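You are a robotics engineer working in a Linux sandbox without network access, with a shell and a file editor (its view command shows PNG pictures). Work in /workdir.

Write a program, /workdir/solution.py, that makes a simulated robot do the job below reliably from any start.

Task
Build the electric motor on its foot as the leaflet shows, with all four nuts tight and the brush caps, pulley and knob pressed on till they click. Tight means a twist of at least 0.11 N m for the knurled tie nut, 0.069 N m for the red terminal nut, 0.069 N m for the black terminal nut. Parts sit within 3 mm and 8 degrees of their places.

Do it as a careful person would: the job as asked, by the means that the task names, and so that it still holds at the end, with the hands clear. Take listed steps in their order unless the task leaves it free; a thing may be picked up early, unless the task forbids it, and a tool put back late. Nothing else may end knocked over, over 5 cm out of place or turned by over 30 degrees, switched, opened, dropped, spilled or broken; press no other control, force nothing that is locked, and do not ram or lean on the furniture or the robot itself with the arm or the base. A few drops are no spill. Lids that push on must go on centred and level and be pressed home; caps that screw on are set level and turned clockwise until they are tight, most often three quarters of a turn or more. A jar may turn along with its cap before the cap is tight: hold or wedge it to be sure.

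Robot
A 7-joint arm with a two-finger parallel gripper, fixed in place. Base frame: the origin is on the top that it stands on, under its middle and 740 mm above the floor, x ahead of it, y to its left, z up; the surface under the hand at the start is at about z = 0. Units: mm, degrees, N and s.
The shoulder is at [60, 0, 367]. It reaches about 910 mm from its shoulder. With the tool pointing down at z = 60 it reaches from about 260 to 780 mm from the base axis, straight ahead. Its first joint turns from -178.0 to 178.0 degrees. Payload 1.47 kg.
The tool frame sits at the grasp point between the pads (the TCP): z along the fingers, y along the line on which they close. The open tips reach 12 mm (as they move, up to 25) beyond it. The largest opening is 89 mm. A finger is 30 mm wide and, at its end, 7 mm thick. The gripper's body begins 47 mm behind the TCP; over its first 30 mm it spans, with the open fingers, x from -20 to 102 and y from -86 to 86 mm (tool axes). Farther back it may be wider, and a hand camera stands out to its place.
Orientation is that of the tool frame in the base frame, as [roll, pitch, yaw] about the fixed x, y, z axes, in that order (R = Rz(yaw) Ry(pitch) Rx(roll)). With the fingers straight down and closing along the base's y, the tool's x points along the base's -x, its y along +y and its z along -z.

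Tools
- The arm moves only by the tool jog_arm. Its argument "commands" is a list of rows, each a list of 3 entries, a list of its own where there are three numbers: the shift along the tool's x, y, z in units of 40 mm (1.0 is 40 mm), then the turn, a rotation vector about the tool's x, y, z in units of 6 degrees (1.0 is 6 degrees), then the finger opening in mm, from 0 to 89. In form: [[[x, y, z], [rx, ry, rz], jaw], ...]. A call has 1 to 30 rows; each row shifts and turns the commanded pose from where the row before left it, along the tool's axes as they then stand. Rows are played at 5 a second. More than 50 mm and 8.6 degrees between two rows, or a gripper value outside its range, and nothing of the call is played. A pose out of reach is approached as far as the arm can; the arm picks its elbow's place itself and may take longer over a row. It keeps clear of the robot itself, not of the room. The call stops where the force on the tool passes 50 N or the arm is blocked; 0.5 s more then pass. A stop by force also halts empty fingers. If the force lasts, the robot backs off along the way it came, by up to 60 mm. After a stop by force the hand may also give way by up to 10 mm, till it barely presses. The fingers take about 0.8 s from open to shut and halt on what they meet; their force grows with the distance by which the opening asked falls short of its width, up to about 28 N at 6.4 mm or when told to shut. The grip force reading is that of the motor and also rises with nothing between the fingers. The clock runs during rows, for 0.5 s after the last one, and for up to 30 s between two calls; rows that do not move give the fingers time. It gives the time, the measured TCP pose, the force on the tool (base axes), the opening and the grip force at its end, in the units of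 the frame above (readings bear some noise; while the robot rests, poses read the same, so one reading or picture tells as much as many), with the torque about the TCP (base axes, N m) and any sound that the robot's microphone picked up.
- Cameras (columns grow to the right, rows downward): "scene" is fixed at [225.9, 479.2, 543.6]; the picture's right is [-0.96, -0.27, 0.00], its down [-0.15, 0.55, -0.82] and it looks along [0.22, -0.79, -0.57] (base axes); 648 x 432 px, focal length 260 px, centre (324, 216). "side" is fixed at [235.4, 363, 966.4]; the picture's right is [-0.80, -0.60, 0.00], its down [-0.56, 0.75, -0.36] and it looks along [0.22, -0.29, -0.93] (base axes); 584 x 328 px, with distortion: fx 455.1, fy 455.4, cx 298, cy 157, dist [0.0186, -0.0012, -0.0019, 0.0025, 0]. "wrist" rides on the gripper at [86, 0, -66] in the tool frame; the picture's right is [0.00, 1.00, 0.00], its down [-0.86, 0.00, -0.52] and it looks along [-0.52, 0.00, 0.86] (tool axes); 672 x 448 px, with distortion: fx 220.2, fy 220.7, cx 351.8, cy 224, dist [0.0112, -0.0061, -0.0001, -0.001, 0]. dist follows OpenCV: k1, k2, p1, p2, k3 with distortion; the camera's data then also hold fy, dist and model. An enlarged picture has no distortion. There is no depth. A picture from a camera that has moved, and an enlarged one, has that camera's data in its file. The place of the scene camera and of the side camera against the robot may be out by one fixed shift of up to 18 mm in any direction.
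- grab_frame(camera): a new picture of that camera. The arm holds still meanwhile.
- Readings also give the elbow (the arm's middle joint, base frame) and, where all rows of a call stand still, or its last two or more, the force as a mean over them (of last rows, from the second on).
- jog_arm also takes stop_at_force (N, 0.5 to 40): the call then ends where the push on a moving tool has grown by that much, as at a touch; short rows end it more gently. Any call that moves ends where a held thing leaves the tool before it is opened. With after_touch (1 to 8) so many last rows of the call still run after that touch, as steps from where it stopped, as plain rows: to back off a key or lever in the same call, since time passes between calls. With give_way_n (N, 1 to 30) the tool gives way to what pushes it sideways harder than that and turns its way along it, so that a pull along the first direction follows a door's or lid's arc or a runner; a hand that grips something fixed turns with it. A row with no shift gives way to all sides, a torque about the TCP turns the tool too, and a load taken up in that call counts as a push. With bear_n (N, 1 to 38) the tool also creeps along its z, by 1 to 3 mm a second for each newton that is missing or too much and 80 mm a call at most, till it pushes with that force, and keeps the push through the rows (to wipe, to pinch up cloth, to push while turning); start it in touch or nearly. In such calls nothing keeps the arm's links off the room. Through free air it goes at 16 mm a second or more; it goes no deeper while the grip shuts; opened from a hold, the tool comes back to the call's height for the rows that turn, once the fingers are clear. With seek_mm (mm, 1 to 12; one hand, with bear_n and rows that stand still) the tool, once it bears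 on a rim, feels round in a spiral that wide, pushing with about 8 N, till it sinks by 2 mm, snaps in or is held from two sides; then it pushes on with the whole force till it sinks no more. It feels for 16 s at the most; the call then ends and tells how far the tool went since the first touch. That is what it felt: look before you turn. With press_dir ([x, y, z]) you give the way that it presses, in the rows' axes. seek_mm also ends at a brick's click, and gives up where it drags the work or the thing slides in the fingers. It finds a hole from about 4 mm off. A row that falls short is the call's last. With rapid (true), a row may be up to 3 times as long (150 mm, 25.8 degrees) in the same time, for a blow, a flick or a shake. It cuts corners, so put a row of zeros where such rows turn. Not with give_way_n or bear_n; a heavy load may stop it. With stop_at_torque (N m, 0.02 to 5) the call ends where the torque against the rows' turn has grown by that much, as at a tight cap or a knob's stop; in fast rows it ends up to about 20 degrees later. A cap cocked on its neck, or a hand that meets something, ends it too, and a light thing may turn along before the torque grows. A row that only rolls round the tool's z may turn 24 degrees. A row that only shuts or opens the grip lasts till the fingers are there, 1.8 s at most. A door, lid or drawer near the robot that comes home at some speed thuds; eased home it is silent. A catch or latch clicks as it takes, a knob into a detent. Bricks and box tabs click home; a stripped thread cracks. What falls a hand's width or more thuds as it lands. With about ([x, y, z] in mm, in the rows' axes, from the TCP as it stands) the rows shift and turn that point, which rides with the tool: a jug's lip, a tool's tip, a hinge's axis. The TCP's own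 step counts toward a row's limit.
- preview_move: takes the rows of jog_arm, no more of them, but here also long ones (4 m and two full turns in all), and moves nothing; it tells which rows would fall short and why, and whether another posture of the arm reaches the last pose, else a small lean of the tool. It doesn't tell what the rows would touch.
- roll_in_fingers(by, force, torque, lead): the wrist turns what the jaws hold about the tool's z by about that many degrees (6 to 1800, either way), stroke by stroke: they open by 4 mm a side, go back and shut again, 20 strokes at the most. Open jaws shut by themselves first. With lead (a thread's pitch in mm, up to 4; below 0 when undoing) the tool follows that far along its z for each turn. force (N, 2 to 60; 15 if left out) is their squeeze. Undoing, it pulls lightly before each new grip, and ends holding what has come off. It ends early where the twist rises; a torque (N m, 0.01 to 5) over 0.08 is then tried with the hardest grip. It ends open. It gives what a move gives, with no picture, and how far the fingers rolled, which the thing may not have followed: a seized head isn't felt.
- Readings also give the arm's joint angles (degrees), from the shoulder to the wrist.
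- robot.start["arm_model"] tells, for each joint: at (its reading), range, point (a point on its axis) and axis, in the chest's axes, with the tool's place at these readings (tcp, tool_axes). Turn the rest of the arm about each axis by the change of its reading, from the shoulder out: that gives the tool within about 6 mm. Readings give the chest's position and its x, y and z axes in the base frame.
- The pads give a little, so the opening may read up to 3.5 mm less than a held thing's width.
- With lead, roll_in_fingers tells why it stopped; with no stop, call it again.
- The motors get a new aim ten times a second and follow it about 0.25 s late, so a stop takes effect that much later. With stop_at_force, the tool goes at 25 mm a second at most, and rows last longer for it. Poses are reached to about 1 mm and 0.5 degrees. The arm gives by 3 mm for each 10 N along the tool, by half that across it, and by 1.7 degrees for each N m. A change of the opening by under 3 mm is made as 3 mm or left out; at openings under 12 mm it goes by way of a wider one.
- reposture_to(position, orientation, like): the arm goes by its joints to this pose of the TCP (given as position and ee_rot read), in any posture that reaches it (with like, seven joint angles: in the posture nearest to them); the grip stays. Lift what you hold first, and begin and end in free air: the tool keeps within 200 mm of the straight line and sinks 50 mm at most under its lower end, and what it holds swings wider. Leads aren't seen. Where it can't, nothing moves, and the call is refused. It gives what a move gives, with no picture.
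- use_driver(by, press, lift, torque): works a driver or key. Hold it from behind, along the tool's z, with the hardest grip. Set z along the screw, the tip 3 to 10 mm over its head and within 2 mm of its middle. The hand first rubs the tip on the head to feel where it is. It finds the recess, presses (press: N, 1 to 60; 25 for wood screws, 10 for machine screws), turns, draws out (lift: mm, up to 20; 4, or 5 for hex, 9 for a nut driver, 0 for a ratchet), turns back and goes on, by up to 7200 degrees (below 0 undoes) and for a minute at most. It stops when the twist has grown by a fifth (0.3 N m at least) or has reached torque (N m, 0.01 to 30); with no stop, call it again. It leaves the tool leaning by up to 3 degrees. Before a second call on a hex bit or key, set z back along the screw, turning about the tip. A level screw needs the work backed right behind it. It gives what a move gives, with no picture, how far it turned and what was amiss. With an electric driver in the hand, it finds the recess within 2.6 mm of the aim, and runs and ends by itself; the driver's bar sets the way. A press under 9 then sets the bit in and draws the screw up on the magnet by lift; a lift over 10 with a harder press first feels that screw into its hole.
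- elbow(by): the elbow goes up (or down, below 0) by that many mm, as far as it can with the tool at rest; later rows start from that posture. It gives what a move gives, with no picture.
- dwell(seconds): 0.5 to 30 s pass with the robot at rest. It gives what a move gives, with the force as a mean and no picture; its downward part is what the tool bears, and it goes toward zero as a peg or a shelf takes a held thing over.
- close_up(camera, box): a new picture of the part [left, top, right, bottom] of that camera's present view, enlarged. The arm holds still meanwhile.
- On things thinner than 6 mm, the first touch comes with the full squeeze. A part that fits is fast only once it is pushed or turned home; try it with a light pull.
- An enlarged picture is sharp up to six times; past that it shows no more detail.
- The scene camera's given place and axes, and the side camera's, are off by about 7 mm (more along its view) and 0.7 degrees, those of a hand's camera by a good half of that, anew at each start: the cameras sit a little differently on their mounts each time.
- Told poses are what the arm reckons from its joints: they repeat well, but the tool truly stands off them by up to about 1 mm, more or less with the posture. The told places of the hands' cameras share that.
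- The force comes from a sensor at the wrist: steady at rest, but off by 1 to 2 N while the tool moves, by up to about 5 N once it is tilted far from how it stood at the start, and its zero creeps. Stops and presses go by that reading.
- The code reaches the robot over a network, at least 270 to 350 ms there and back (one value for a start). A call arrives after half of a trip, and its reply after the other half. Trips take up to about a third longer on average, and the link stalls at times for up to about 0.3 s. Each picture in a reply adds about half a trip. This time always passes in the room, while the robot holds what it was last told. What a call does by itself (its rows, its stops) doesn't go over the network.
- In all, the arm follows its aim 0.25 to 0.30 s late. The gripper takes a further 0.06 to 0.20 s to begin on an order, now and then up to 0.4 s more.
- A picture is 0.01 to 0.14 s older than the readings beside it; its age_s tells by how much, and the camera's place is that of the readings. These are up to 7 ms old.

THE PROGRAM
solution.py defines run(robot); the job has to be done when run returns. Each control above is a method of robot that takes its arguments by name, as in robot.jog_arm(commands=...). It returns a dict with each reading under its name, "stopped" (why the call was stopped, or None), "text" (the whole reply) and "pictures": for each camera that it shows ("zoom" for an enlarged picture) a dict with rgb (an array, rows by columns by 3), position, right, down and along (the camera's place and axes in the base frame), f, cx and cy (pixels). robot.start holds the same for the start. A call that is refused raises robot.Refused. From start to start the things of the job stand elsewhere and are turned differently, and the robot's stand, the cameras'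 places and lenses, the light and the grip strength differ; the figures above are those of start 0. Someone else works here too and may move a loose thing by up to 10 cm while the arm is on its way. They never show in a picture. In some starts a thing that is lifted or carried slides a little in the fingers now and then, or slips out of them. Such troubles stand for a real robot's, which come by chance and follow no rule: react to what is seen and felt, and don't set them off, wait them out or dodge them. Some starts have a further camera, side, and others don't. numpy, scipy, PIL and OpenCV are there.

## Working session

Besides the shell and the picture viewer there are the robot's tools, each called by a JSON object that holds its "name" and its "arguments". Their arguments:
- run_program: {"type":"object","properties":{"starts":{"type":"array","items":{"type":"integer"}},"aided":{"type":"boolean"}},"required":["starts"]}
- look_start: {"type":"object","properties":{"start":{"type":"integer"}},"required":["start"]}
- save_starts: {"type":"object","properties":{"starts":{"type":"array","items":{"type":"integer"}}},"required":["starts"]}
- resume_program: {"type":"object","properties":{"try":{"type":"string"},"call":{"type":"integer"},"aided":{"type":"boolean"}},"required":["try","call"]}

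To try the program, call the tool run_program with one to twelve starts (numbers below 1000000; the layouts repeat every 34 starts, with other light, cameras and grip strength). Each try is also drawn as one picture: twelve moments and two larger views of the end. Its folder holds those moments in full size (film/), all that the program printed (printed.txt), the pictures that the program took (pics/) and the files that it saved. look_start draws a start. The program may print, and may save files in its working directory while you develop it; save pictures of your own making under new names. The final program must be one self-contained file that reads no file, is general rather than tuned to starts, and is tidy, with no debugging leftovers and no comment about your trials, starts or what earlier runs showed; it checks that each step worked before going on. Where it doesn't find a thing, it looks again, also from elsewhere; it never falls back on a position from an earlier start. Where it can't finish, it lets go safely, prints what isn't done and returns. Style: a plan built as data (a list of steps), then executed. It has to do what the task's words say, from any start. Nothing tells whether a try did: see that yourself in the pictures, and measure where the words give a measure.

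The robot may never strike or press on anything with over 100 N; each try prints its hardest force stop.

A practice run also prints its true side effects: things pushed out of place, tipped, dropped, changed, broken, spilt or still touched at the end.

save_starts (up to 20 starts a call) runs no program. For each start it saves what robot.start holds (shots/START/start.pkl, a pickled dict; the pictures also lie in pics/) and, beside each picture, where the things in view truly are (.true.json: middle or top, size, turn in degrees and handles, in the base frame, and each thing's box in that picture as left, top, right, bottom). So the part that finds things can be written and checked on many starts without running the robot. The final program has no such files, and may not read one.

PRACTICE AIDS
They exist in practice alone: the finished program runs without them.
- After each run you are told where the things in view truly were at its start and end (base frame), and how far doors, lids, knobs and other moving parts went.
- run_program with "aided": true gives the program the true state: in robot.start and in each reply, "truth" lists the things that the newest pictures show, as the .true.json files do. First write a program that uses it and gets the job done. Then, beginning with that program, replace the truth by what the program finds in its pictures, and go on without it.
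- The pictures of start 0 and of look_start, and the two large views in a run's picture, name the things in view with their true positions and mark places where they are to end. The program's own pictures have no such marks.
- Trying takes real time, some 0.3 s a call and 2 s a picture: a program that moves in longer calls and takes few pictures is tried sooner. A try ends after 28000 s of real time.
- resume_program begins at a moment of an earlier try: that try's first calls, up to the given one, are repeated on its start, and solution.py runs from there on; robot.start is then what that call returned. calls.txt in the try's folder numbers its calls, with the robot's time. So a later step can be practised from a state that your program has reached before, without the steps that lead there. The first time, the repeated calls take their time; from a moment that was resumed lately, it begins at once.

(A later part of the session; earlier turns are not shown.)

```bash
cd /workdir && cp solution.py solution_069.py; ls runs/068_start229 | head -30; ls runs/068_start229/o | sed -n 26,36p; grep -n "#25[0-9]\|#26[0-9]" runs/068_start229/calls_full.txt | cut -c1-300 | head -30; sed -n 250,265p runs/068_start229/calls_full.txt | cut -c1-330
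```

```text
calls.txt
calls_full.txt
examine_013.pkl
examine_019.pkl
examine_031.pkl
examine_034.pkl
examine_037.pkl
examine_040.pkl
examine_043.pkl
examine_046.pkl
examine_049.pkl
examine_052.pkl
examine_055.pkl
examine_058.pkl
examine_061.pkl
examine_064.pkl
examine_067.pkl
examine_070.pkl
examine_073.pkl
examine_076.pkl
examine_079.pkl
examine_082.pkl
examine_085.pkl
examine_088.pkl
examine_091.pkl
film
film.png
o
pics
printed.txt
026_brass_spacer_carry.jpg
027_brass_spacer_check.jpg
028_brass_spacer_pick.jpg
029_brass_spacer_examine.jpg
030_brass_spacer_examine.jpg
031_brass_spacer_examine.jpg
032_brass_spacer_examine.jpg
033_brass_spacer_examine.jpg
034_brass_spacer_examine.jpg
035_brass_spacer_examine.jpg
036_brass_spacer_examine.jpg
442:#250 jog_arm {'commands': 2}
444:#251 jog_arm {'commands': 4}
446:#252 close_up {'camera': 'wrist', 'box': [296.32, 199.86, 408.32, 274.53]}
447:#253 jog_arm {'commands': 3}
449:#254 reposture_to {'position': [832.8089975881994, 171.00900666072894, 125.53035714285713], 'orientation': [180.0, -28.0, 14.951980432780369], 'like': [11.715161511257005, 64.10978426453791, 0.988121006018182, 62.092193427287135, 1.2035653309904943, 25.82717172443717, -3.9860584478905134]}
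451:#255 jog_arm {'commands': 4}
453:#256 close_up {'camera': 'wrist', 'box': [294.71, 226.61, 406.71, 301.27]}
454:#257 jog_arm {'commands': 2}
456:#258 jog_arm {'commands': 10, 'stop_at_force': 6}
458:#259 jog_arm {'commands': 3}
460:#260 jog_arm {'commands': 2}
462:#261 jog_arm {'commands': 2}
464:#262 jog_arm {'commands': 14}
466:#263 jog_arm {'commands': 8}
468:#264 reposture_to {'position': [688.0475807704968, 220.65985926832275, 330.0], 'orientation': [180.0, 0.0, 19.359521435484492], 'like': [19.359443357972605, 43.64947999082204, -0.0007677516877497462, 53.522756871209424, -0.005016560048930514, 82.81321595168548, -0.003109615306248164]}
470:#265 jog_arm {'commands': 2}
472:#266 close_up {'camera': 'wrist', 'box': [219.8, 0.0, 506.43, 191.09]}
473:#267 jog_arm {'commands': 2}
475:#268 reposture_to {'position': [725.7641105447542, 102.81295181627968, 330.0], 'orientation': [180.0, 0.0, 8.779762485435263], 'like': [8.780160877975721, 46.909219235406866, -0.0006695703973187395, 47.97206702497249, -0.005308502877654856, 85.10351549071042, -0.0031419992078796596]}
477:#269 jog_arm {'commands': 2}
   time: 270.4 | position: [626.0, 106.5, 24.6] | ee_rot: [180.0, -0.2, -55.0] | contact_force: [-0.2, 0.2, -0.6] | ft_torque: [-0.03, -0.03, 0.02] | finger_gap: 67.6 | gripper_force: 0.1 | joint angles: [11.8, 48.5, -1.2, 99.9, 1.3, 31.6, 64.9] | elbow: [309.0, 51.1, 522.1] | joints allow a turn about the tool's z of: [140.0, -
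#144 jog_arm {'commands': 2}
   time: 272.2 | position: [625.9, 106.6, 24.3] | ee_rot: [179.9, -0.2, -55.0] | contact_force: [0.0, 0.0, -0.2] | mean force: [-0.41, -0.22, 0.3] | ft_torque: [0.01, 0.02, 0.01] | finger_gap: 54.0 | gripper_force: 21.0 | joint angles: [11.9, 48.5, -1.2, 99.9, 1.3, 31.7, 64.9] | elbow: [309.0, 51.1, 522.1] | joints allow a turn 
#145 close_up {'camera': 'wrist', 'box': [154.34, 139.28, 577.06, 421.09]}
#146 jog_arm {'commands': 3, 'stop_at_force': 15}
   time: 274.4 | position: [625.4, 106.3, 36.5] | ee_rot: [180.0, -0.2, -55.0] | contact_force: [-0.1, 0.1, -5.9] | ft_torque: [0.02, -0.04, 0.01] | finger_gap: 54.0 | gripper_force: 20.9 | joint angles: [11.9, 46.7, -1.3, 100.7, 1.4, 32.6, 64.8] | elbow: [304.1, 50.1, 530.0] | joints allow a turn about the tool's z of: [140.0, 
#147 jog_arm {'commands': 4}
   time: 276.6 | position: [625.5, 106.1, 118.0] | ee_rot: [180.0, -0.2, -54.9] | contact_force: [-0.3, -0.1, -6.2] | ft_torque: [0.02, -0.06, 0.01] | finger_gap: 54.0 | gripper_force: 20.8 | joint angles: [12.3, 36.3, -1.8, 102.6, 1.3, 41.1, 64.8] | elbow: [271.0, 44.0, 572.0] | joints allow a turn about the tool's z of: [140.0
#148 reposture_to {'position': [609.3411985840316, 113.13317105130955, 118.91732421745348], 'orientation': [179.93660826099202, -0.13939118306255022, -41.45846595153712], 'like': [11.742159689004723, 33.926669995873745, -0.07738490060426392, 106.58357127246768, -0.17615204664916972, 39.44193096401738, 53.27092518964358]}
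   time: 278.0 | position: [609.5, 113.3, 119.1] | ee_rot: [180.0, -0.2, -41.9] | contact_force: [-0.1, -0.1, -5.7] | ft_torque: [0.05, -0.03, 0.01] | finger_gap: 54.0 | gripper_force: 20.4 | joint angles: [10.9, 33.9, 0.8, 106.7, -0.9, 39.3, 54.3] | elbow: [262.8, 40.0, 581.1]
#149 jog_arm {'commands': 4}
   time: 279.9 | position: [601.9, 114.8, 119.0] | ee_rot: [-179.9, -0.2, -41.4] | contact_force: [0.3, -0.2, -0.3] | ft_torque: [0.04, 0.04, 0.01] | finger_gap: 78.8 | gripper_force: 0.1 | joint angles: [11.1, 32.8, 0.9, 108.6, -1.0, 38.4, 54.1] | elbow: [259.1, 40.1, 585.1] | joints allow a turn about the tool's z of: [160.0, 
#150 jog_arm {'commands': 3}
   time: 281.8 | position: [602.0, 114.7, 118.9] | ee_rot: [-179.9, -0.2, -41.4] | contact_force: [0.3, -0.4, -0.4] | mean force: [0.2, -0.25, -0.42] | ft_torque: [0.06, 0.05, 0.0] | finger_gap: 46.0 | gripper_force: 0.1 | joint angles: [11.1, 32.8, 0.9, 108.6, -1.0, 38.4, 54.1] | elbow: [259.1, 40.1, 585.1] | joints allow a tur
#151 jog_arm {'commands': 2}
   time: 283.1 | position: [602.0, 114.7, 118.9] | ee_rot: [-179.9, -0.2, -41.4] | contact_force: [0.2, -0.2, -0.5] | mean force: [0.21, -0.24, -0.43] | ft_torque: [0.04, 0.03, 0.0] | finger_gap: 46.0 | gripper_force: 0.0 | joint angles: [11.1, 32.8, 0.9, 108.6, -1.0, 38.4, 54.1] | elbow: [259.1, 40.1, 585.1] | joints allow a tu
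```

```bash
cd /workdir && cat src/70_survey.py
```

```text
# ---------------------------------------------------------------- looking the bench over

LOOKOUTS = [None, (450, 0), (300, 330), (300, -330)]


def spot_foot(arm, eye, lookout):
    """Roughly where the cameras show the foot, with the hand as at the start or high over a lookout; else None."""
    views = eye.wide
    if lookout:
        place = vec(lookout, SKY + 50)
        arm.play(arm.linkage.within_reach(arm.tool.at_height(place[2])))
        arm.swing(Pose(place, pointing_down(arm.linkage.bearing_of(place))))
        views = {name: eye.frame(name) for name in eye.wide}
    guesses = [(likeness, name, pose) for name, view in views.items() for likeness, pose in guess_feet(view)]
    for _, name, guess in sorted(guesses, key=lambda guess: -guess[0]):
        view = eye.look_at(guess([0, 0, PLATE_TOP]), 200, name)
        foot = lay_on_holes(view, guess)
        if len(find_holes(view, foot)[0]) >= 15:
            return foot
    return None


def circle_foot(arm, eye, foot):
    """Measures the foot and the hand camera's mount from several sides. Gives the foot's pose and the pictures."""
    arm.play(arm.linkage.within_reach(arm.tool.at_height(max(arm.tool.p[2], SKY + 50))))
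    stances, views = [(SKY, 100, 0), (150, 100, 0), (170, 50, 20), (150, 0, 0), (170, -50, -20), (150, -100, 0)], []
    for height, twist, lean in stances:
        top = foot([0, 0, PLATE_TOP])
        arm.swing(eye.stance(top, height, arm.linkage.bearing_of(top) + twist, lean, -20 if views else 0))
        views.append(eye.look_at(top, 170))
        if len(views) == 1:
            foot, eye.mount, _ = fit_foot(views, foot, eye.mount)
    foot, eye.mount, _ = fit_foot(views, foot, eye.mount)
    return foot, views


def overhead(linkage, room, point):
    """The pose nearest to high over a point of the bench that leaves the arm at ease."""
    shifts = lattice(*[np.arange(-320, 321, 40)] * 2).reshape(-1, 2)
    for shift in sorted(shifts, key=np.linalg.norm):
        spot = vec(point[:2] + shift, SKY)
        tool = Pose(spot, pointing_down(linkage.bearing_of(spot)))
        if min(linkage.slack(tool)) > 4 and room.around(tool(hand_points(WIDEST, WIDEST))) >= room.MARGINS[0]:
            return tool
    raise Trouble('a part of the bench is out of sight')


Finding = namedtuple('Finding', 'merit clarity pose')


class Bench:
    """What stands where, kept up to date by looking."""

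    WHOLE = lattice(spread(-380, 300, 170), spread(-220, 200, 140))
    NEARBY = lattice([-70, 70], [-55, 55])
    KIT = [step.part for step in PLAN] + ['brush block', 'spare block']

    def __init__(self, arm, eye):
        self.arm, self.eye, self.to_search = arm, eye, None
        self.loose, self.built, self.doubted, self.taken = [], [], [], []
        tiles = self.measure_foot()
        for view in tiles:
            view.camera = view.told * eye.mount
        self.colour = bench_colour(self.foot, tiles)
        mosaic = Mosaic(self.foot, tiles, self.colour)
        self.range = Room.cover(np.add(slab(1040, 640), [-20, -40]))
        self.take_stock(mosaic)
        self.ground = mosaic.ground(self.loose)
        complete = not self.missing() and not any(thing.unsure for thing in self.loose)
        self.range &= self.ground <= (0 if complete else 90)

    def measure_foot(self):
        """Settles where the foot is and how the hand's camera sits. Gives close-ups of the whole bench."""
        arm, eye = self.arm, self.eye
        for lookout in LOOKOUTS:
            eye.mount = Pose()
            rough = spot_foot(arm, eye, lookout)
            if rough:
                self.foot, views = circle_foot(arm, eye, rough)
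                tiles = self.tiles(self.WHOLE, Room(self.foot))
                views += best_views(tiles, self.foot([0, 0, PLATE_TOP]), 6)
                self.foot, eye.mount, counts = fit_foot(views, self.foot, eye.mount)
                if sum(count > 30 for count in counts) >= 5:
                    return tiles
        raise Trouble('the foot is not to be seen')

    def tiles(self, grid, room):
        """Close-ups from high above of the bench around these points of the foot's frame."""
        tiles, points = [], self.foot(with_z(np.vstack([row[::(-1) ** i] for i, row in enumerate(grid)]), 0))
        for point in points[STAND[0].beyond(points[:, :2]) > -50]:
            try:
                travel(self.arm, room, overhead(self.arm.linkage, Room(self.foot), point), WIDEST)
            except Trouble as trouble:
                print(f'A look is left out: {trouble}.')
                continue
            tiles.append(self.eye.look_at(point, 260))
        if not tiles:
            raise Trouble('the bench cannot be looked at')
        return tiles

    def missing(self):
        kinds = list(self.KIT)
        for thing in self.loose + self.built:
            if thing.kind in kinds:
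                kinds.remove(thing.kind)
        return kinds

    def take_stock(self, mosaic, needed=None):
        """Strikes off the things that the mosaic doesn't bear out and adds the missing ones that it shows."""
        for thing in [thing for thing in self.loose if not in_block(thing) and not mosaic.bears_out(thing)]:
            self.take(thing)
        if 'brush block' in self.missing():
            self.loose = [thing for thing in self.loose if not in_block(thing)]
        others = [kind for kind in self.missing() if kind != 'carbon brush']
        found = mosaic.find(others, self.loose + self.built, self.doubted, self.range, needed)
        self.loose += found + [Thing('carbon brush', block.pose * flat(x, 0, 4))
                               for block in found if block.kind == 'brush block' for x in BRUSH_HOLES]
        brushes = [kind for kind in self.missing() if kind == 'carbon brush']
        self.loose += mosaic.find(brushes, self.loose + self.built, self.doubted, self.range, needed)

    def search(self, grid, kind):
        known = list(self.loose)
        self.take_stock(Mosaic(self.foot, self.tiles(grid, self.room()), self.colour), kind)
        for thing in self.loose:
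            thing.unsure |= thing not in known

    def take(self, thing):
        """Notes that a thing is no longer where it stood."""
        self.loose.remove(thing)
        self.taken.append(Thing(thing.kind, thing.pose))

    def miss(self, point):
        """Notes where something went missing."""
        self.to_search = self.foot.inside(point)[:2] + self.NEARBY

    def doubt(self, thing):
        """Notes that a thing and its surroundings need another look; where holds keep failing, the whole bench."""
        thing.unsure = True
        self.miss(thing.pose.p)
        if len(thing.shunned) % 3 == 2:
            self.to_search = self.WHOLE

    def locate(self, kind):
        """A loose thing of this kind. What has gone missing is looked for nearby, then all over the bench."""
        grids = [self.WHOLE, self.WHOLE + [60, -60]]
        for attempt in range(9):
            if attempt % 3 == 2 and grids:
                self.search(grids.pop(0), kind)
            elif self.to_search is not None:
                self.search(self.to_search, kind)
            self.to_search = None
            while kind in self.missing() and grids:
                self.search(grids.pop(0), kind)
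            things = [thing for thing in self.loose if thing.kind == kind]
            if not things:
                self.doubted = []
                break
            thing = min(things, key=lambda thing: (not thing.unsure, np.linalg.norm(thing.pose.p - self.foot.p)))
            if not thing.unsure or self.examine(thing):
                self.ground[surroundings(self.foot, [thing.body])] = 0
                return thing
            self.take(thing)
            self.doubted.append(thing)
            self.miss(thing.pose.p)
        raise Trouble('it is not to be seen')

    def bodies(self, but=None):
        rests = [(gone.pose.at_height(0), PLATE_REST) for gone in self.taken
                 if gone.kind == 'brush plate' and gone.upright and gone.pose.p[2] > 5]
        return [(self.foot, FOOT)] + rests + [thing.body for thing in self.loose + self.built if thing is not but]

    def room(self, but=None):
        return Room(self.foot, self.ground, self.bodies(but))

    def screens(self, thing):
        return bodies_near(thing, self.bodies(thing))

    def picture_of(self, thing, margin=22):
        return self.eye.look_at(thing.middle, 1.2 * np.ptp(skin_of(thing.kind), axis=0).max() + margin)

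    def stance_for(self, room, point, twist):
        """The nearest pose with room for the hand from which the camera, on this side of it, sees a point."""
        linkage, body = self.arm.linkage, hand_points(40, 40)
        for height in range(55, 260, 20):
            for lean in (0, 25, -25, 45, -45, -60):
                axes = spin(linkage.bearing_of(point)) @ turn([0, -lean, 0]) @ pointing_down(twist)
                tool = Pose(point - height * axes[:, 2], axes)
                if (min(linkage.slack(tool)) > 4 and room.around(tool(body), 10) >= 6
                        and not hidden(point[None], self.eye.camera_at(tool).p, [(Pose(), ROBOT)])[0]
                        and approachable(linkage, room, tool, body)):
                    return tool
        return None

    def pictures_around(self, thing):
        """Close-ups of a thing from up to three sides."""
        room, views = self.room(), []
        top = vec(thing.middle[:2], thing.pose(skin_of(thing.kind))[:, 2].max())
        for stance in filter(None, [self.stance_for(room, top, twist) for twist in (110, 0, -110)]):
            try:
                travel(self.arm, room, stance, 40)
            except Trouble as trouble:
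                print(f'A look is left out: {trouble}.')
                continue
            views.append(self.picture_of(thing, 30))
        return views

    def fit(self, thing, views, freedom, reach):
        return fit_edges(views, thing.solids, thing.pose, freedom, steps_from(reach), self.screens(thing))

    def gauge(self, thing, view, lowest, highest):
        """How much higher than thought the thing is, within these bounds, and how clearly that is seen."""
        rises, screens = spread(lowest, highest, 0.5), self.screens(thing)
        sights = [sharpness(view, thing.solids, thing.pose.raised(rise), screens) for rise in rises]
        clarity = [sharp @ telling / (telling.sum() + 3) for sharp, telling in sights]
        return rises[np.argmax(clarity)], max(clarity)

    def examine(self, thing):
        """Measures from several sides how a thing has come to rest. Returns whether it is there at all."""
        views, screens, kind, guess = self.pictures_around(thing), self.screens(thing), thing.kind, thing.pose
        if not views:
            return False
        guesses = [guess.shifted(vec(shift, 0)) for shift in [(0, 0), *ring(6, 6)]]
        best = likeliest(kind, views, screens, guesses)
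        if best.clarity < 0.55:
            others = other_rests(thing) + (tumbles(thing, views) if thing.grip.closing is None else [])
            best = likeliest(kind, views, screens, [best.pose, *others], 4)
        if kind not in ALIKE_ENDS + ('armature',):
            turned = [end_for_end(kind, best.pose, shift) for shift in (0, -4, 4, -8)]
            other = likeliest(kind, views, screens, turned + [end_for_end(kind, pose) for pose in guesses])
            best = likeliest(kind, views, screens, [best.pose, end_for_end(kind, other.pose)])
            best = other if other.merit > best.merit + 0.04 * abs(best.merit) else best
        elif best.pose.lean > 120:
            best = best._replace(pose=end_for_end(kind, best.pose))
        seen = Thing(kind, squared_up(Thing(kind, best.pose)))
        thing.unsure = not self.credible(thing, seen, appraise(seen, views, screens).clarity)
        thing.pose = guess if thing.unsure else seen.pose
        return not thing.unsure

    def credible(self, thing, seen, clarity):
        """Whether what is seen is this thing and no other. Stray edges pass for one aslant or lying on a foot's tab."""
        others = [other for other in self.loose + self.built
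                  if other is not thing and (thing.kind, other.kind) != ('brush cap', 'carbon brush')]
        if any(np.linalg.norm(other.middle - seen.middle) < 4 for other in others):
            return False
        lean, off_tabs = seen.pose.lean, FOOT[2].beyond(self.foot.inside(seen.middle)[None, :2])[0] > 3
        return clarity > (0.42 if lean < 10 or abs(wrap(lean, 90)) < 10 and off_tabs else 0.5)


def appraise(thing, views, screens):
    """How well the pictures bear a thing out where it is."""
    sharp = np.hstack([sharpness(view, thing.solids, thing.pose, screens)[0] for view in views])
    sharp = sharp * ends_match(thing, views, screens)
    if thing.clashes(screens):
        return Finding(-1000, 0, thing.pose)
    return Finding((sharp - 0.35).sum(), sharp.sum() / (len(sharp) + 3), thing.pose)


def likeliest(kind, views, screens, guesses, reach=2.5):
    """The pose near any of the guesses that suits the pictures best, and how well."""
    def fitted(guess, reach):
        pose = fit_edges(views, SHAPES[kind], guess, [3, 3, 3, 8, 8, 8], steps_from(reach), screens).pose
        return appraise(Thing(kind, pose), views, screens)

    best = max((fitted(guess, reach) for guess in guesses), key=lambda finding: finding.merit)
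    for reach in (4, 2.5, 1.5):
        best = max(best, fitted(best.pose, reach), key=lambda finding: finding.merit)
    return best


def other_rests(thing):
    """The poses in which a thing might rest at about the same spot."""
    kind, skin, poses = thing.kind, skin_of(thing.kind), []
    for tilt, _ in RESTS[kind]:
        rest = resting(kind, tilt, thing.pose(skin)[:, 2].min())
        rest = rest.shifted(vec(-rest(skin.mean(0))[:2], 0))
        yaws = (0,) if Thing(kind, rest).round else range(0, 360, 20)
        poses += [flat(*thing.middle[:2], 0, yaw) * rest for yaw in yaws]
    return poses


def tumbles(thing, views, count=16):
    """Poses near a round thing's own, tilted any way, in which its outline is seen best."""
    middle, size = skin_of(thing.kind).mean(0), max(solid.radius for solid in thing.solids)
    shifts = lattice(*[np.linspace(-1, 1, 15)] * 3).reshape(-1, 3)
    shifts = shifts[np.linalg.norm(shifts, axis=1) <= 1] * (8 + 0.7 * size)
    scales = [view.scale(thing.middle) for view in views]
    fields = [smoothed(edge_field(cv2.resize(view.tone(0.3 * scale), None, fx=1 / scale, fy=1 / scale)), 1.2)
              for view, scale in zip(views, scales)]
    found = []
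    for axis in directions(int(120 + 20 * size)):
        axes = turn(np.degrees(np.arccos(axis[2])) * unit(np.cross(UP, axis)))
        pose, score = Pose(thing.middle - axes @ middle, axes), np.zeros(len(shifts))
        for view, scale, field in zip(views, scales, fields):
            points, normals = view.edges(thing.solids, pose, 1 + size / 5)
            cells = np.int32((view.project(pose(points) + shifts[:, None]) + 0.5) / scale)
            edges = field.take(cells @ [1, field.shape[1]], mode='clip')
            score += (edges @ np.complex64(normals @ [1j, 1]).conj() ** 2).real
        found.append((score.max(), pose.shifted(shifts[score.argmax()])))
    return [pose for _, pose in sorted(found, key=lambda entry: -entry[0])[:count]]


def in_block(thing):
    return thing.kind == 'carbon brush' and thing.pose.lean < 8 and abs(thing.pose.p[2] - 4) < 1.8


def squared_up(thing):
    """The thing's pose, set exactly upright, level or on the bench where it nearly is so."""
    pose, skin = thing.pose, skin_of(thing.kind)
    off = wrap(pose.lean, 90)
    if abs(off) < 150 / np.ptp(skin, axis=0).max() ** 1.2:
        axes = turn(off * unit(np.cross(pose.R[:, 2], UP))) @ pose.R
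        pose = Pose(thing.middle - axes @ skin.mean(0), axes)
    lowest = pose(skin)[:, 2].min()
    return pose.raised(-lowest) if abs(lowest) < 1.8 else pose
```

```bash
cd /workdir && sed -n 444,466p runs/068_start229/calls_full.txt | cut -c1-300; cat src/75_grasp.py
```

```text
#251 jog_arm {'commands': 4}
   time: 479.6 | position: [522.7, 173.0, 106.8] | ee_rot: [-179.8, -0.1, 25.1] | contact_force: [0.0, -0.3, -0.2] | ft_torque: [0.05, -0.02, 0.01] | finger_gap: 19.9 | gripper_force: 0.2 | joint angles: [19.7, 26.0, 0.7, 123.1, -0.2, 30.9, -4.6] | elbow: [225.0, 60.1, 608.0] | joints allow a turn a
#252 close_up {'camera': 'wrist', 'box': [296.32, 199.86, 408.32, 274.53]}
#253 jog_arm {'commands': 3}
   time: 483.2 | position: [522.8, 172.6, 125.4] | ee_rot: [-179.8, -0.2, 25.1] | contact_force: [0.0, -0.3, -0.1] | mean force: [-0.14, -0.35, -0.04] | ft_torque: [0.04, -0.02, 0.02] | finger_gap: 27.9 | gripper_force: 0.1 | joint angles: [19.6, 23.3, 0.8, 123.4, -0.2, 33.2, -4.6] | elbow: [213.9, 
#254 reposture_to {'position': [832.8089975881994, 171.00900666072894, 125.53035714285713], 'orientation': [180.0, -28.0, 14.951980432780369], 'like': [11.715161511257005, 64.10978426453791, 0.988121006018182, 62.092193427287135, 1.2035653309904943, 25.82717172443717, -3.9860584478905134]}
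   time: 485.5 | position: [833.0, 171.2, 125.0] | ee_rot: [-179.9, -27.7, 15.1] | contact_force: [-0.6, 0.6, -1.3] | ft_torque: [-0.03, -0.17, -0.05] | finger_gap: 27.9 | gripper_force: 0.0 | joint angles: [12.2, 64.4, 0.2, 61.4, 2.7, 26.6, -5.0] | elbow: [340.1, 61.2, 446.2]
#255 jog_arm {'commands': 4}
   time: 487.4 | position: [832.2, 170.5, 66.2] | ee_rot: [179.7, -28.2, 14.8] | contact_force: [-0.4, 0.4, -1.1] | ft_torque: [-0.01, -0.14, -0.03] | finger_gap: 27.9 | gripper_force: 0.1 | joint angles: [12.5, 71.9, -0.2, 58.0, 2.6, 21.9, -4.4] | elbow: [348.0, 63.8, 407.9] | joints allow a turn a
#256 close_up {'camera': 'wrist', 'box': [294.71, 226.61, 406.71, 301.27]}
#257 jog_arm {'commands': 2}
   time: 489.7 | position: [832.3, 170.4, 66.5] | ee_rot: [179.7, -28.3, 14.8] | contact_force: [-0.4, 0.4, -1.0] | ft_torque: [-0.01, -0.14, -0.03] | finger_gap: 27.9 | gripper_force: 0.1 | joint angles: [12.5, 71.9, -0.2, 58.0, 2.6, 21.9, -4.4] | elbow: [348.0, 63.8, 407.9] | joints allow a turn a
#258 jog_arm {'commands': 10, 'stop_at_force': 6}
   time: 492.6 | position: [833.0, 170.8, 31.4] | ee_rot: [179.7, -28.3, 14.8] | contact_force: [-0.7, 0.5, -1.2] | ft_torque: [-0.02, -0.18, -0.04] | finger_gap: 27.9 | gripper_force: 0.1 | joint angles: [12.5, 77.9, -0.1, 52.7, 2.5, 21.2, -4.3] | elbow: [350.9, 64.0, 376.8] | joints allow a turn a
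#259 jog_arm {'commands': 3}
   time: 494.2 | position: [833.0, 170.8, 31.4] | ee_rot: [-179.8, -28.0, 15.0] | contact_force: [-0.5, 0.8, -1.3] | ft_torque: [-0.05, -0.17, -0.05] | finger_gap: 27.9 | gripper_force: 0.1 | joint angles: [11.9, 78.1, 0.8, 52.2, 2.6, 21.7, -5.3] | elbow: [350.9, 62.0, 376.1] | joints allow a turn a
#260 jog_arm {'commands': 2}
   time: 495.9 | position: [832.9, 170.9, 31.2] | ee_rot: [-179.8, -28.0, 15.0] | contact_force: [-0.5, 0.7, -1.2] | mean force: [-0.5, 0.6, -1.22] | ft_torque: [-0.04, -0.16, -0.04] | finger_gap: 6.1 | gripper_force: 0.2 | joint angles: [11.9, 78.1, 0.8, 52.2, 2.6, 21.7, -5.3] | elbow: [350.9, 62.0
#261 jog_arm {'commands': 2}
   time: 497.2 | position: [832.9, 170.9, 31.2] | ee_rot: [-179.8, -28.0, 15.0] | contact_force: [-0.5, 0.7, -1.1] | mean force: [-0.51, 0.61, -1.2] | ft_torque: [-0.05, -0.16, -0.05] | finger_gap: 6.1 | gripper_force: 0.1 | joint angles: [11.9, 78.1, 0.8, 52.2, 2.6, 21.7, -5.3] | elbow: [350.9, 62.
#262 jog_arm {'commands': 14}
   time: 501.1 | position: [833.2, 170.1, 180.2] | ee_rot: [-179.8, -28.0, 15.0] | contact_force: [-0.4, 0.3, -1.2] | ft_torque: [0.0, -0.15, -0.02] | finger_gap: 6.1 | gripper_force: 0.1 | joint angles: [11.8, 58.2, 0.6, 63.5, 2.3, 30.3, -4.8] | elbow: [331.0, 57.2, 477.0] | joints allow a turn abo
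#263 jog_arm {'commands': 8}
# ---------------------------------------------------------------- choosing grips

CRAMP = {12: 0, 6: 1, 3: 4, 1.5: 12, 0: 40}
OPEN_TO_LEAVE = 6


def hand_on(grip, heading, lean=0, aside=0):
    """The tool's pose in a part's frame. A leaning hand holds the part near the lower corner of its pads."""
    side, sine, cosine = 1 if lean >= 0 else -1, np.sin(np.radians(abs(lean))), np.cos(np.radians(lean))
    corner_height = max(grip.floor, grip.tips - 16 * sine)
    corner_past = min((grip.tips + 2.5 - corner_height) / max(sine, 1e-6), 16) * cosine
    axes = pointing_down(heading) @ turn([0, lean, 0])
    corner = (aside - side * corner_past) * spin(heading)[:, 0] + [grip.x, 0, corner_height]
    return Pose(corner - axes @ [-side * 16, 0, tip_reach(grip.width)], axes)


def hand_around(grip, play=None):
    return hand_points(round(grip.width + (play or grip.play)), round(grip.width))


def touch_of(grip, hand):
    """The length along which the pads touch a part that the hand holds so."""
    x, _, z = hand.inside(spread(*grip.span, 0.25)[:, None] * UP + [grip.x, 0, 0]).T
    return 0.25 * np.sum((np.abs(x) < 15) & (np.abs(z - tip_reach(grip.width) + 16) < 16))


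def cleared(room, thing, hand):
    """The hand, raised out of whatever the thing rests on."""
    tool = thing.pose * hand
    depth = -room.around(tool(hand_around(thing.grip)))
    return thing.pose.inverse() * tool.raised(depth + 0.3) if depth > 0 else hand


def plain_holds(room, thing):
    """Ways to take a thing that stands upright, as (drawback, tool's pose in the thing's frame), best first."""
    grip = thing.grip
    styles = [(0, 0), (0, 8), (0, -8)] + [(sign * lean, 0) for lean in (10, 20, 28, 36) for sign in (1, -1)]
    styles += [(0, 11), (0, -11), (45, 0), (-45, 0), (54, 0), (54, -2), (60, 0), (60, -2)]
    holds = []
    for lean, aside in styles:
        any_way = range(0, 360, 10 if lean < 50 else 4)
        headings = any_way if grip.closing is None else (grip.closing - 90, grip.closing + 90)
        drawback = 0.5 * abs(lean) + 0.25 * abs(aside) + 12 * (abs(aside) > 8)
        holds += [(drawback, hand_on(grip, heading, lean, aside)) for heading in headings]
    if thing.kind == 'brush plate':
        holds = [(drawback, cleared(room, thing, hand)) for drawback, hand in holds]
    return [hold for hold in holds if touch_of(grip, hold[1]) > 1.5]


def pinches(room, thing):
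    """Ways to take a thing that has fallen over, with the fingers closing level, as plain_holds gives them."""
    grip, up, holds = thing.grip, thing.pose.R[2], []
    if grip.closing is not None:
        closings = (grip.closing, grip.closing + 180)
    else:
        closings = range(0, 360, 20) if abs(up[2]) > 0.97 else (bearing(up) - 90, bearing(up) + 90)
    for closing in closings:
        across = spin(closing)[:, 0]
        if abs(up @ across) > 0.9:
            continue
        for lean in (0, 20, -20, -28, -35, 35, 45, 54, 60):
            along = turn(lean * across) @ unit((up @ across) * across - up)
            axes = np.stack([np.cross(across, along), across, along], 1)
            for aside in np.arange(-24, 24.1, 2):
                hand = Pose([grip.x, 0, np.mean(grip.span)] - axes @ [aside, 0, tip_reach(grip.width) - 12], axes)
                hand = cleared(room, thing, hand)
                touch = touch_of(grip, hand)
                if touch > min(3.5, 0.6 * np.ptp(grip.span), 0.45 * grip.width):
                    holds.append((0.05 * abs(lean) + 40 / touch + 0.02 * abs(aside), hand))
    return sorted(holds, key=lambda hold: hold[0])


def holds_on(room, thing):
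    """The ways to take a thing as it rests. One that has failed on it comes off worse; twice is enough."""
    holds = (plain_holds if thing.pose.lean < 15 else pinches)(room, thing)
    failures = [sum((thing.pose * hand).apart(tool)[1] < 15 for tool in thing.shunned) for _, hand in holds]
    return [(drawback + 25 * count, hand) for (drawback, hand), count in zip(holds, failures) if count < 2]


def awkwardness(linkage, room, tool, body):
    """How cramped, twisted or stretched the arm is at a pose; infinite where it can't be."""
    twist, slack = abs(linkage.twist_of(tool)), min(linkage.slack(tool) + linkage.slack(tool.raised(25)))
    if twist > TWIST_LIMIT or slack < -3 or tool.lean < 115:
        return np.inf
    strain = max(twist - 100, 0) / 10 + twist / 200 + max(20 - slack, 0) ** 2 / 30
    return CRAMP.get(room.around(tool(body)), np.inf) + strain


def takeable(linkage, room, thing, hand):
    """Whether the hand can get there, and would touch the thing with its pads alone."""
    opened = thing.grip.width + thing.grip.play
    for narrowest, rise in ((thing.grip.width + 1, 0), (opened, 5), (opened, 10)):
        points, boxes = hand.inside(skin_of(thing.kind) - rise * thing.pose.R[2]), hand_boxes(opened, narrowest)
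        if any(((points > low + 1) & (points < high - 1)).all(1).any() for low, high in boxes):
            return False
    return approachable(linkage, room, thing.pose * hand, hand_around(thing.grip))


def turned_poses(kind, pose):
    """The poses in which a part looks as it does in this one."""
    yaws = range(0, 360, 10) if GRIPS[kind].closing is None else (0,) if kind == 'field core' else (0, 180)
    return [pose * flat(0, 0, 0, yaw) for yaw in yaws]


def easiest_goal(linkage, room, grip, hand, goals):
    """Of the part's goal poses, the one that suits this hold best, after its awkwardness."""
    body = hand_around(grip, OPEN_TO_LEAVE)
    costs = [awkwardness(linkage, room, goal * hand, body) for goal in goals]
    for i in np.argsort(costs):
        if np.isfinite(costs[i]) and linkage.posture(goals[i] * hand) is not None:
            return costs[i], goals[i]
    return np.inf, None


def choose_hold(linkage, room, thing, holds, goals):
    """The hold that serves best to take a thing and to set it at one of the goals; None if none does."""
    body, best, best_hand, tried = hand_around(thing.grip), np.inf, None, {}
    for drawback, hand in holds:
        cost = drawback + awkwardness(linkage, room, thing.pose * hand, body) if drawback < best else np.inf
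        if cost < best:
            in_hand = hand.inverse()
            style = tuple(vec(in_hand.p, in_hand.R[:, 2], in_hand.R[:, 0] * (thing.grip.closing is not None)).round(1))
            if style not in tried:
                tried[style] = easiest_goal(linkage, room, thing.grip, hand, goals)[0]
            if cost + tried[style] < best and takeable(linkage, room, thing, hand):
                best, best_hand = cost + tried[style], hand
    return best_hand


def parking_spots(linkage, room, thing):
    """A few roomy spots of the bench within the arm's easy reach."""
    skin = skin_of(thing.kind)
    reach = np.linalg.norm((skin - skin.mean(0))[:, :2], axis=1).max()
    spots, clear = room.free_spots(reach + 14)
    costs = (np.abs(np.linalg.norm((spots - linkage.shoulder)[:, :2], axis=1) - 470) / 40
             - np.minimum(clear - reach, 60) / 8 + np.linalg.norm(spots - thing.middle, axis=1) / 100)
    chosen = []
    for spot in spots[np.argsort(costs)]:
        if len(chosen) < 8 and all(np.linalg.norm(spot - other) > 50 for other in chosen):
            chosen.append(spot)
    return chosen


def set_down(part, hand, tilt):
    """How the held part comes down on the bench, tilted about the fingers' line: its pose and the fall that is left."""
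    rests = [resting(part.kind, way * tilt * hand.R[:, 1]) for way in (1, -1)]
    rest = max(rests, key=lambda rest: (rest * hand).lean)
    fall = max(0.8 - (rest * hand)(hand_around(part.grip, OPEN_TO_LEAVE))[:, 2].min(), 0)
    return rest.shifted(vec(-rest(skin_of(part.kind).mean(0))[:2], fall)), fall


def come_to_rest(kind, pose):
    """Where a part ends that is let go just over the bench."""
    skin = pose(skin_of(kind))
    lowest = skin[skin[:, 2].argmin()]
    tipping = turn(pose.lean * (pose.lean < 80) * unit(np.cross(pose.R[:, 2], UP)))
    return Pose(vec(lowest[:2], 0) + tipping @ (pose.p - lowest), tipping @ pose.R)


def parkings(linkage, room, part, hand, tilt, spots):
    """The poses in which the hand can leave a part at one of the spots, the easiest first."""
    rest, body = set_down(part, hand, tilt)[0], hand_around(part.grip)
    for spot in spots:
        poses = [flat(*spot, yaw) * rest for yaw in range(0, 360, 15)]
        costs = [awkwardness(linkage, room, pose * hand, body) for pose in poses]
        for i in np.argsort(costs):
            if costs[i] < 12 and approachable(linkage, room, poses[i] * hand, body):
                yield poses[i]


def choose_parking(linkage, room, thing, goals, tilt, detours):
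    """A hold on a thing and a pose on the bench, tilted so, from which it can be taken on; None if there is none."""
    holds, body = holds_on(room, thing), hand_around(thing.grip)
    falls = [set_down(thing, hand, tilt)[1] for _, hand in holds]
    ranked = [(drawback + 1.5 * fall + awkwardness(linkage, room, thing.pose * hand, body), hand)
              for (drawback, hand), fall in zip(holds, falls) if fall < min(8, 0.55 * thing.grip.width)]
    hands = (hand for cost, hand in sorted(ranked, key=lambda hold: hold[0])
             if np.isfinite(cost) and takeable(linkage, room, thing, hand))
    spots = parking_spots(linkage, room, thing)
    for hand in islice(hands, 4):
        for pose in islice(parkings(linkage, room, thing, hand, tilt, spots), 30):
            parked = Thing(thing.kind, come_to_rest(thing.kind, pose))
            if choose_move(linkage, room, parked, goals, 0 if parked.upright else detours):
                return hand, pose
    return None


def choose_move(linkage, room, thing, goals, detours=3):
    """Sets a thing's grip and gives the hold, with the pose in which to park it first (None: straight to a goal).

    A fallen thing is parked upright or, where that is too much for one move, on its side so that the next one can do.
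    """
    kind, thing.grip = thing.kind, GRIPS[thing.kind]
    if thing.pose.lean < 6 or kind in ('armature', 'carbon brush'):
        hand = choose_hold(linkage, room, thing, holds_on(room, thing), goals)
        if hand:
            return hand, None
    for count, tilt in enumerate(SLANTS.get(kind, (0, 90))[:detours]):
        if thing.upright and tilt or kind == 'armature' and not thing.upright and not tilt:
            continue
        for thing.grip in [GRIPS[kind], *SPARE_GRIPS.get(kind, []) * (tilt != 90), GRIPS[kind]._replace(play=7)]:
            move = choose_parking(linkage, room, thing, goals, tilt, count)
            if move:
                return move
    return None


def choose_stroke(linkage, room, grip, pose):
    """The poses of the longest clockwise stroke that the hand has room for around a nut."""
    body, best, outward = hand_around(grip, OPEN_TO_LEAVE), (0, None), linkage.bearing_of(pose.p)
    for aside in (0, 8, -8):
        hands = [Pose(pose.p) * hand_on(grip, outward + twist, 0, aside) for twist in range(135, -136, -5)]
        margins = np.array([room.around(hand(body)) for hand in hands])
        for margin, worth in ((3, 1.0), (1.5, 0.6)):
            for span, in ndimage.find_objects(ndimage.label(margins >= margin)[0]):
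                first = int(np.clip(len(hands) // 2 - 18, span.start, max(span.start, span.stop - 37)))
                stroke = hands[first:min(span.stop, first + 37)]
                merit = min(len(stroke), 20) * worth * (0.6 if aside else 1) + 0.01 * len(stroke)
                if merit > best[0] and len(stroke) > 4:
                    best = merit, stroke
    if best[1] is None:
        raise Trouble('there is no room to turn it')
    return best[1]


def fingertips_on(top, heading, aside=0, across=0, lean=0, roll=0):
    """The tool's pose with this spot of the shut finger tips on a point."""
    axes = pointing_down(heading) @ turn([roll, lean, 0])
    return Pose(top - axes @ [aside, across, tip_reach(0)], axes)


def choose_push(linkage, room, top):
    """The pose in which the shut finger tips rest on this point."""
    tools = [fingertips_on(top, heading, aside) for aside in (0, 8, -8) for heading in range(0, 360, 10)]
    costs = [awkwardness(linkage, room, tool, hand_points(0, 0)) + np.linalg.norm((tool.p - top)[:2]) / 4
             for tool in tools]
    if np.isinf(min(costs)):
        raise Trouble('there is no room to press it')
    return tools[int(np.argmin(costs))]


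Slide = namedtuple('Slide', 'tool shift drawback way_left')


def sliding_tools(linkage, room, thing):
    """The poses in which the shut finger tips can rest on a thing's middle or ends, the easiest first."""
    skin = thing.pose(skin_of(thing.kind))
    crest = skin[skin[:, 2] > skin[:, 2].max() - 3.5]
    middle = vec(crest[:, :2].mean(0), crest[:, 2].max())
    reach = 0.7 * (crest[np.argmax(np.linalg.norm(crest - middle, axis=1))] - middle) * [1, 1, 0]
    spots = [(aside, across, 0, 0) for aside in (0, 8, -8, 13, -13) for across in (0, 4, -4)]
    spots += [(-16 * np.sign(lean), 0, lean, 0) for lean in (20, -20, 40, -40)]
    spots += [(0, 6 * np.sign(roll), 0, roll) for roll in (20, -20, 45, -45)]
    tools = [(np.abs(spot) @ [0.5, 1, 1, 1] + 8 * abs(end), fingertips_on(middle + end * reach, heading, *spot))
             for end in (0, 1, -1) for spot in spots for heading in range(0, 360, 15)]
    tools = [(drawback + awkwardness(linkage, room, tool, hand_points(0, 0)), tool) for drawback, tool in tools]
    return [tool for cost, tool in sorted(tools, key=lambda entry: entry[0]) if np.isfinite(cost)]


def choose_slide(linkage, room, thing, goals):
    """A pose with the shut finger tips on a hemmed-in thing, and a shift for it.

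    The shift brings it to where it can be taken or, where none does, nearest to the open bench.
    """
    skin, body, slides = thing.pose(skin_of(thing.kind)), hand_points(0, 0), []
    tools, spots = sliding_tools(linkage, room, thing)[:60], parking_spots(linkage, room, thing)
    for shift in with_z(np.vstack([ring(length, 24) for length in (20, 40)]), 0):
        shifts = spread(0.2, 1, 0.2)[:, None] * shift
        margins = [room.around(skin + part, -2.5) for part in shifts]
        tool = min(margins) >= 0 and next((tool for tool in tools if room.along(map(tool.shifted, shifts), body) >= 0
                                           and approachable(linkage, room, tool, body)), None)
        if tool:
            rolling = np.linalg.norm(np.cross(thing.pose.R[:, 2], unit(shift))) * (abs(thing.pose.R[2, 2]) < 0.7)
            way_left = min([np.linalg.norm(spot - thing.middle - shift) for spot in spots], default=0)
            slides.append(Slide(tool, shift, 20 * rolling - sum(margins), way_left))
    if not slides:
        raise Trouble('there is no room to take it')
    for slide in sorted(slides, key=lambda slide: slide.drawback)[:8]:
        if choose_move(linkage, room, Thing(thing.kind, thing.pose.shifted(slide.shift)), goals):
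            return slide
    return min(slides, key=lambda slide: slide.way_left)
```

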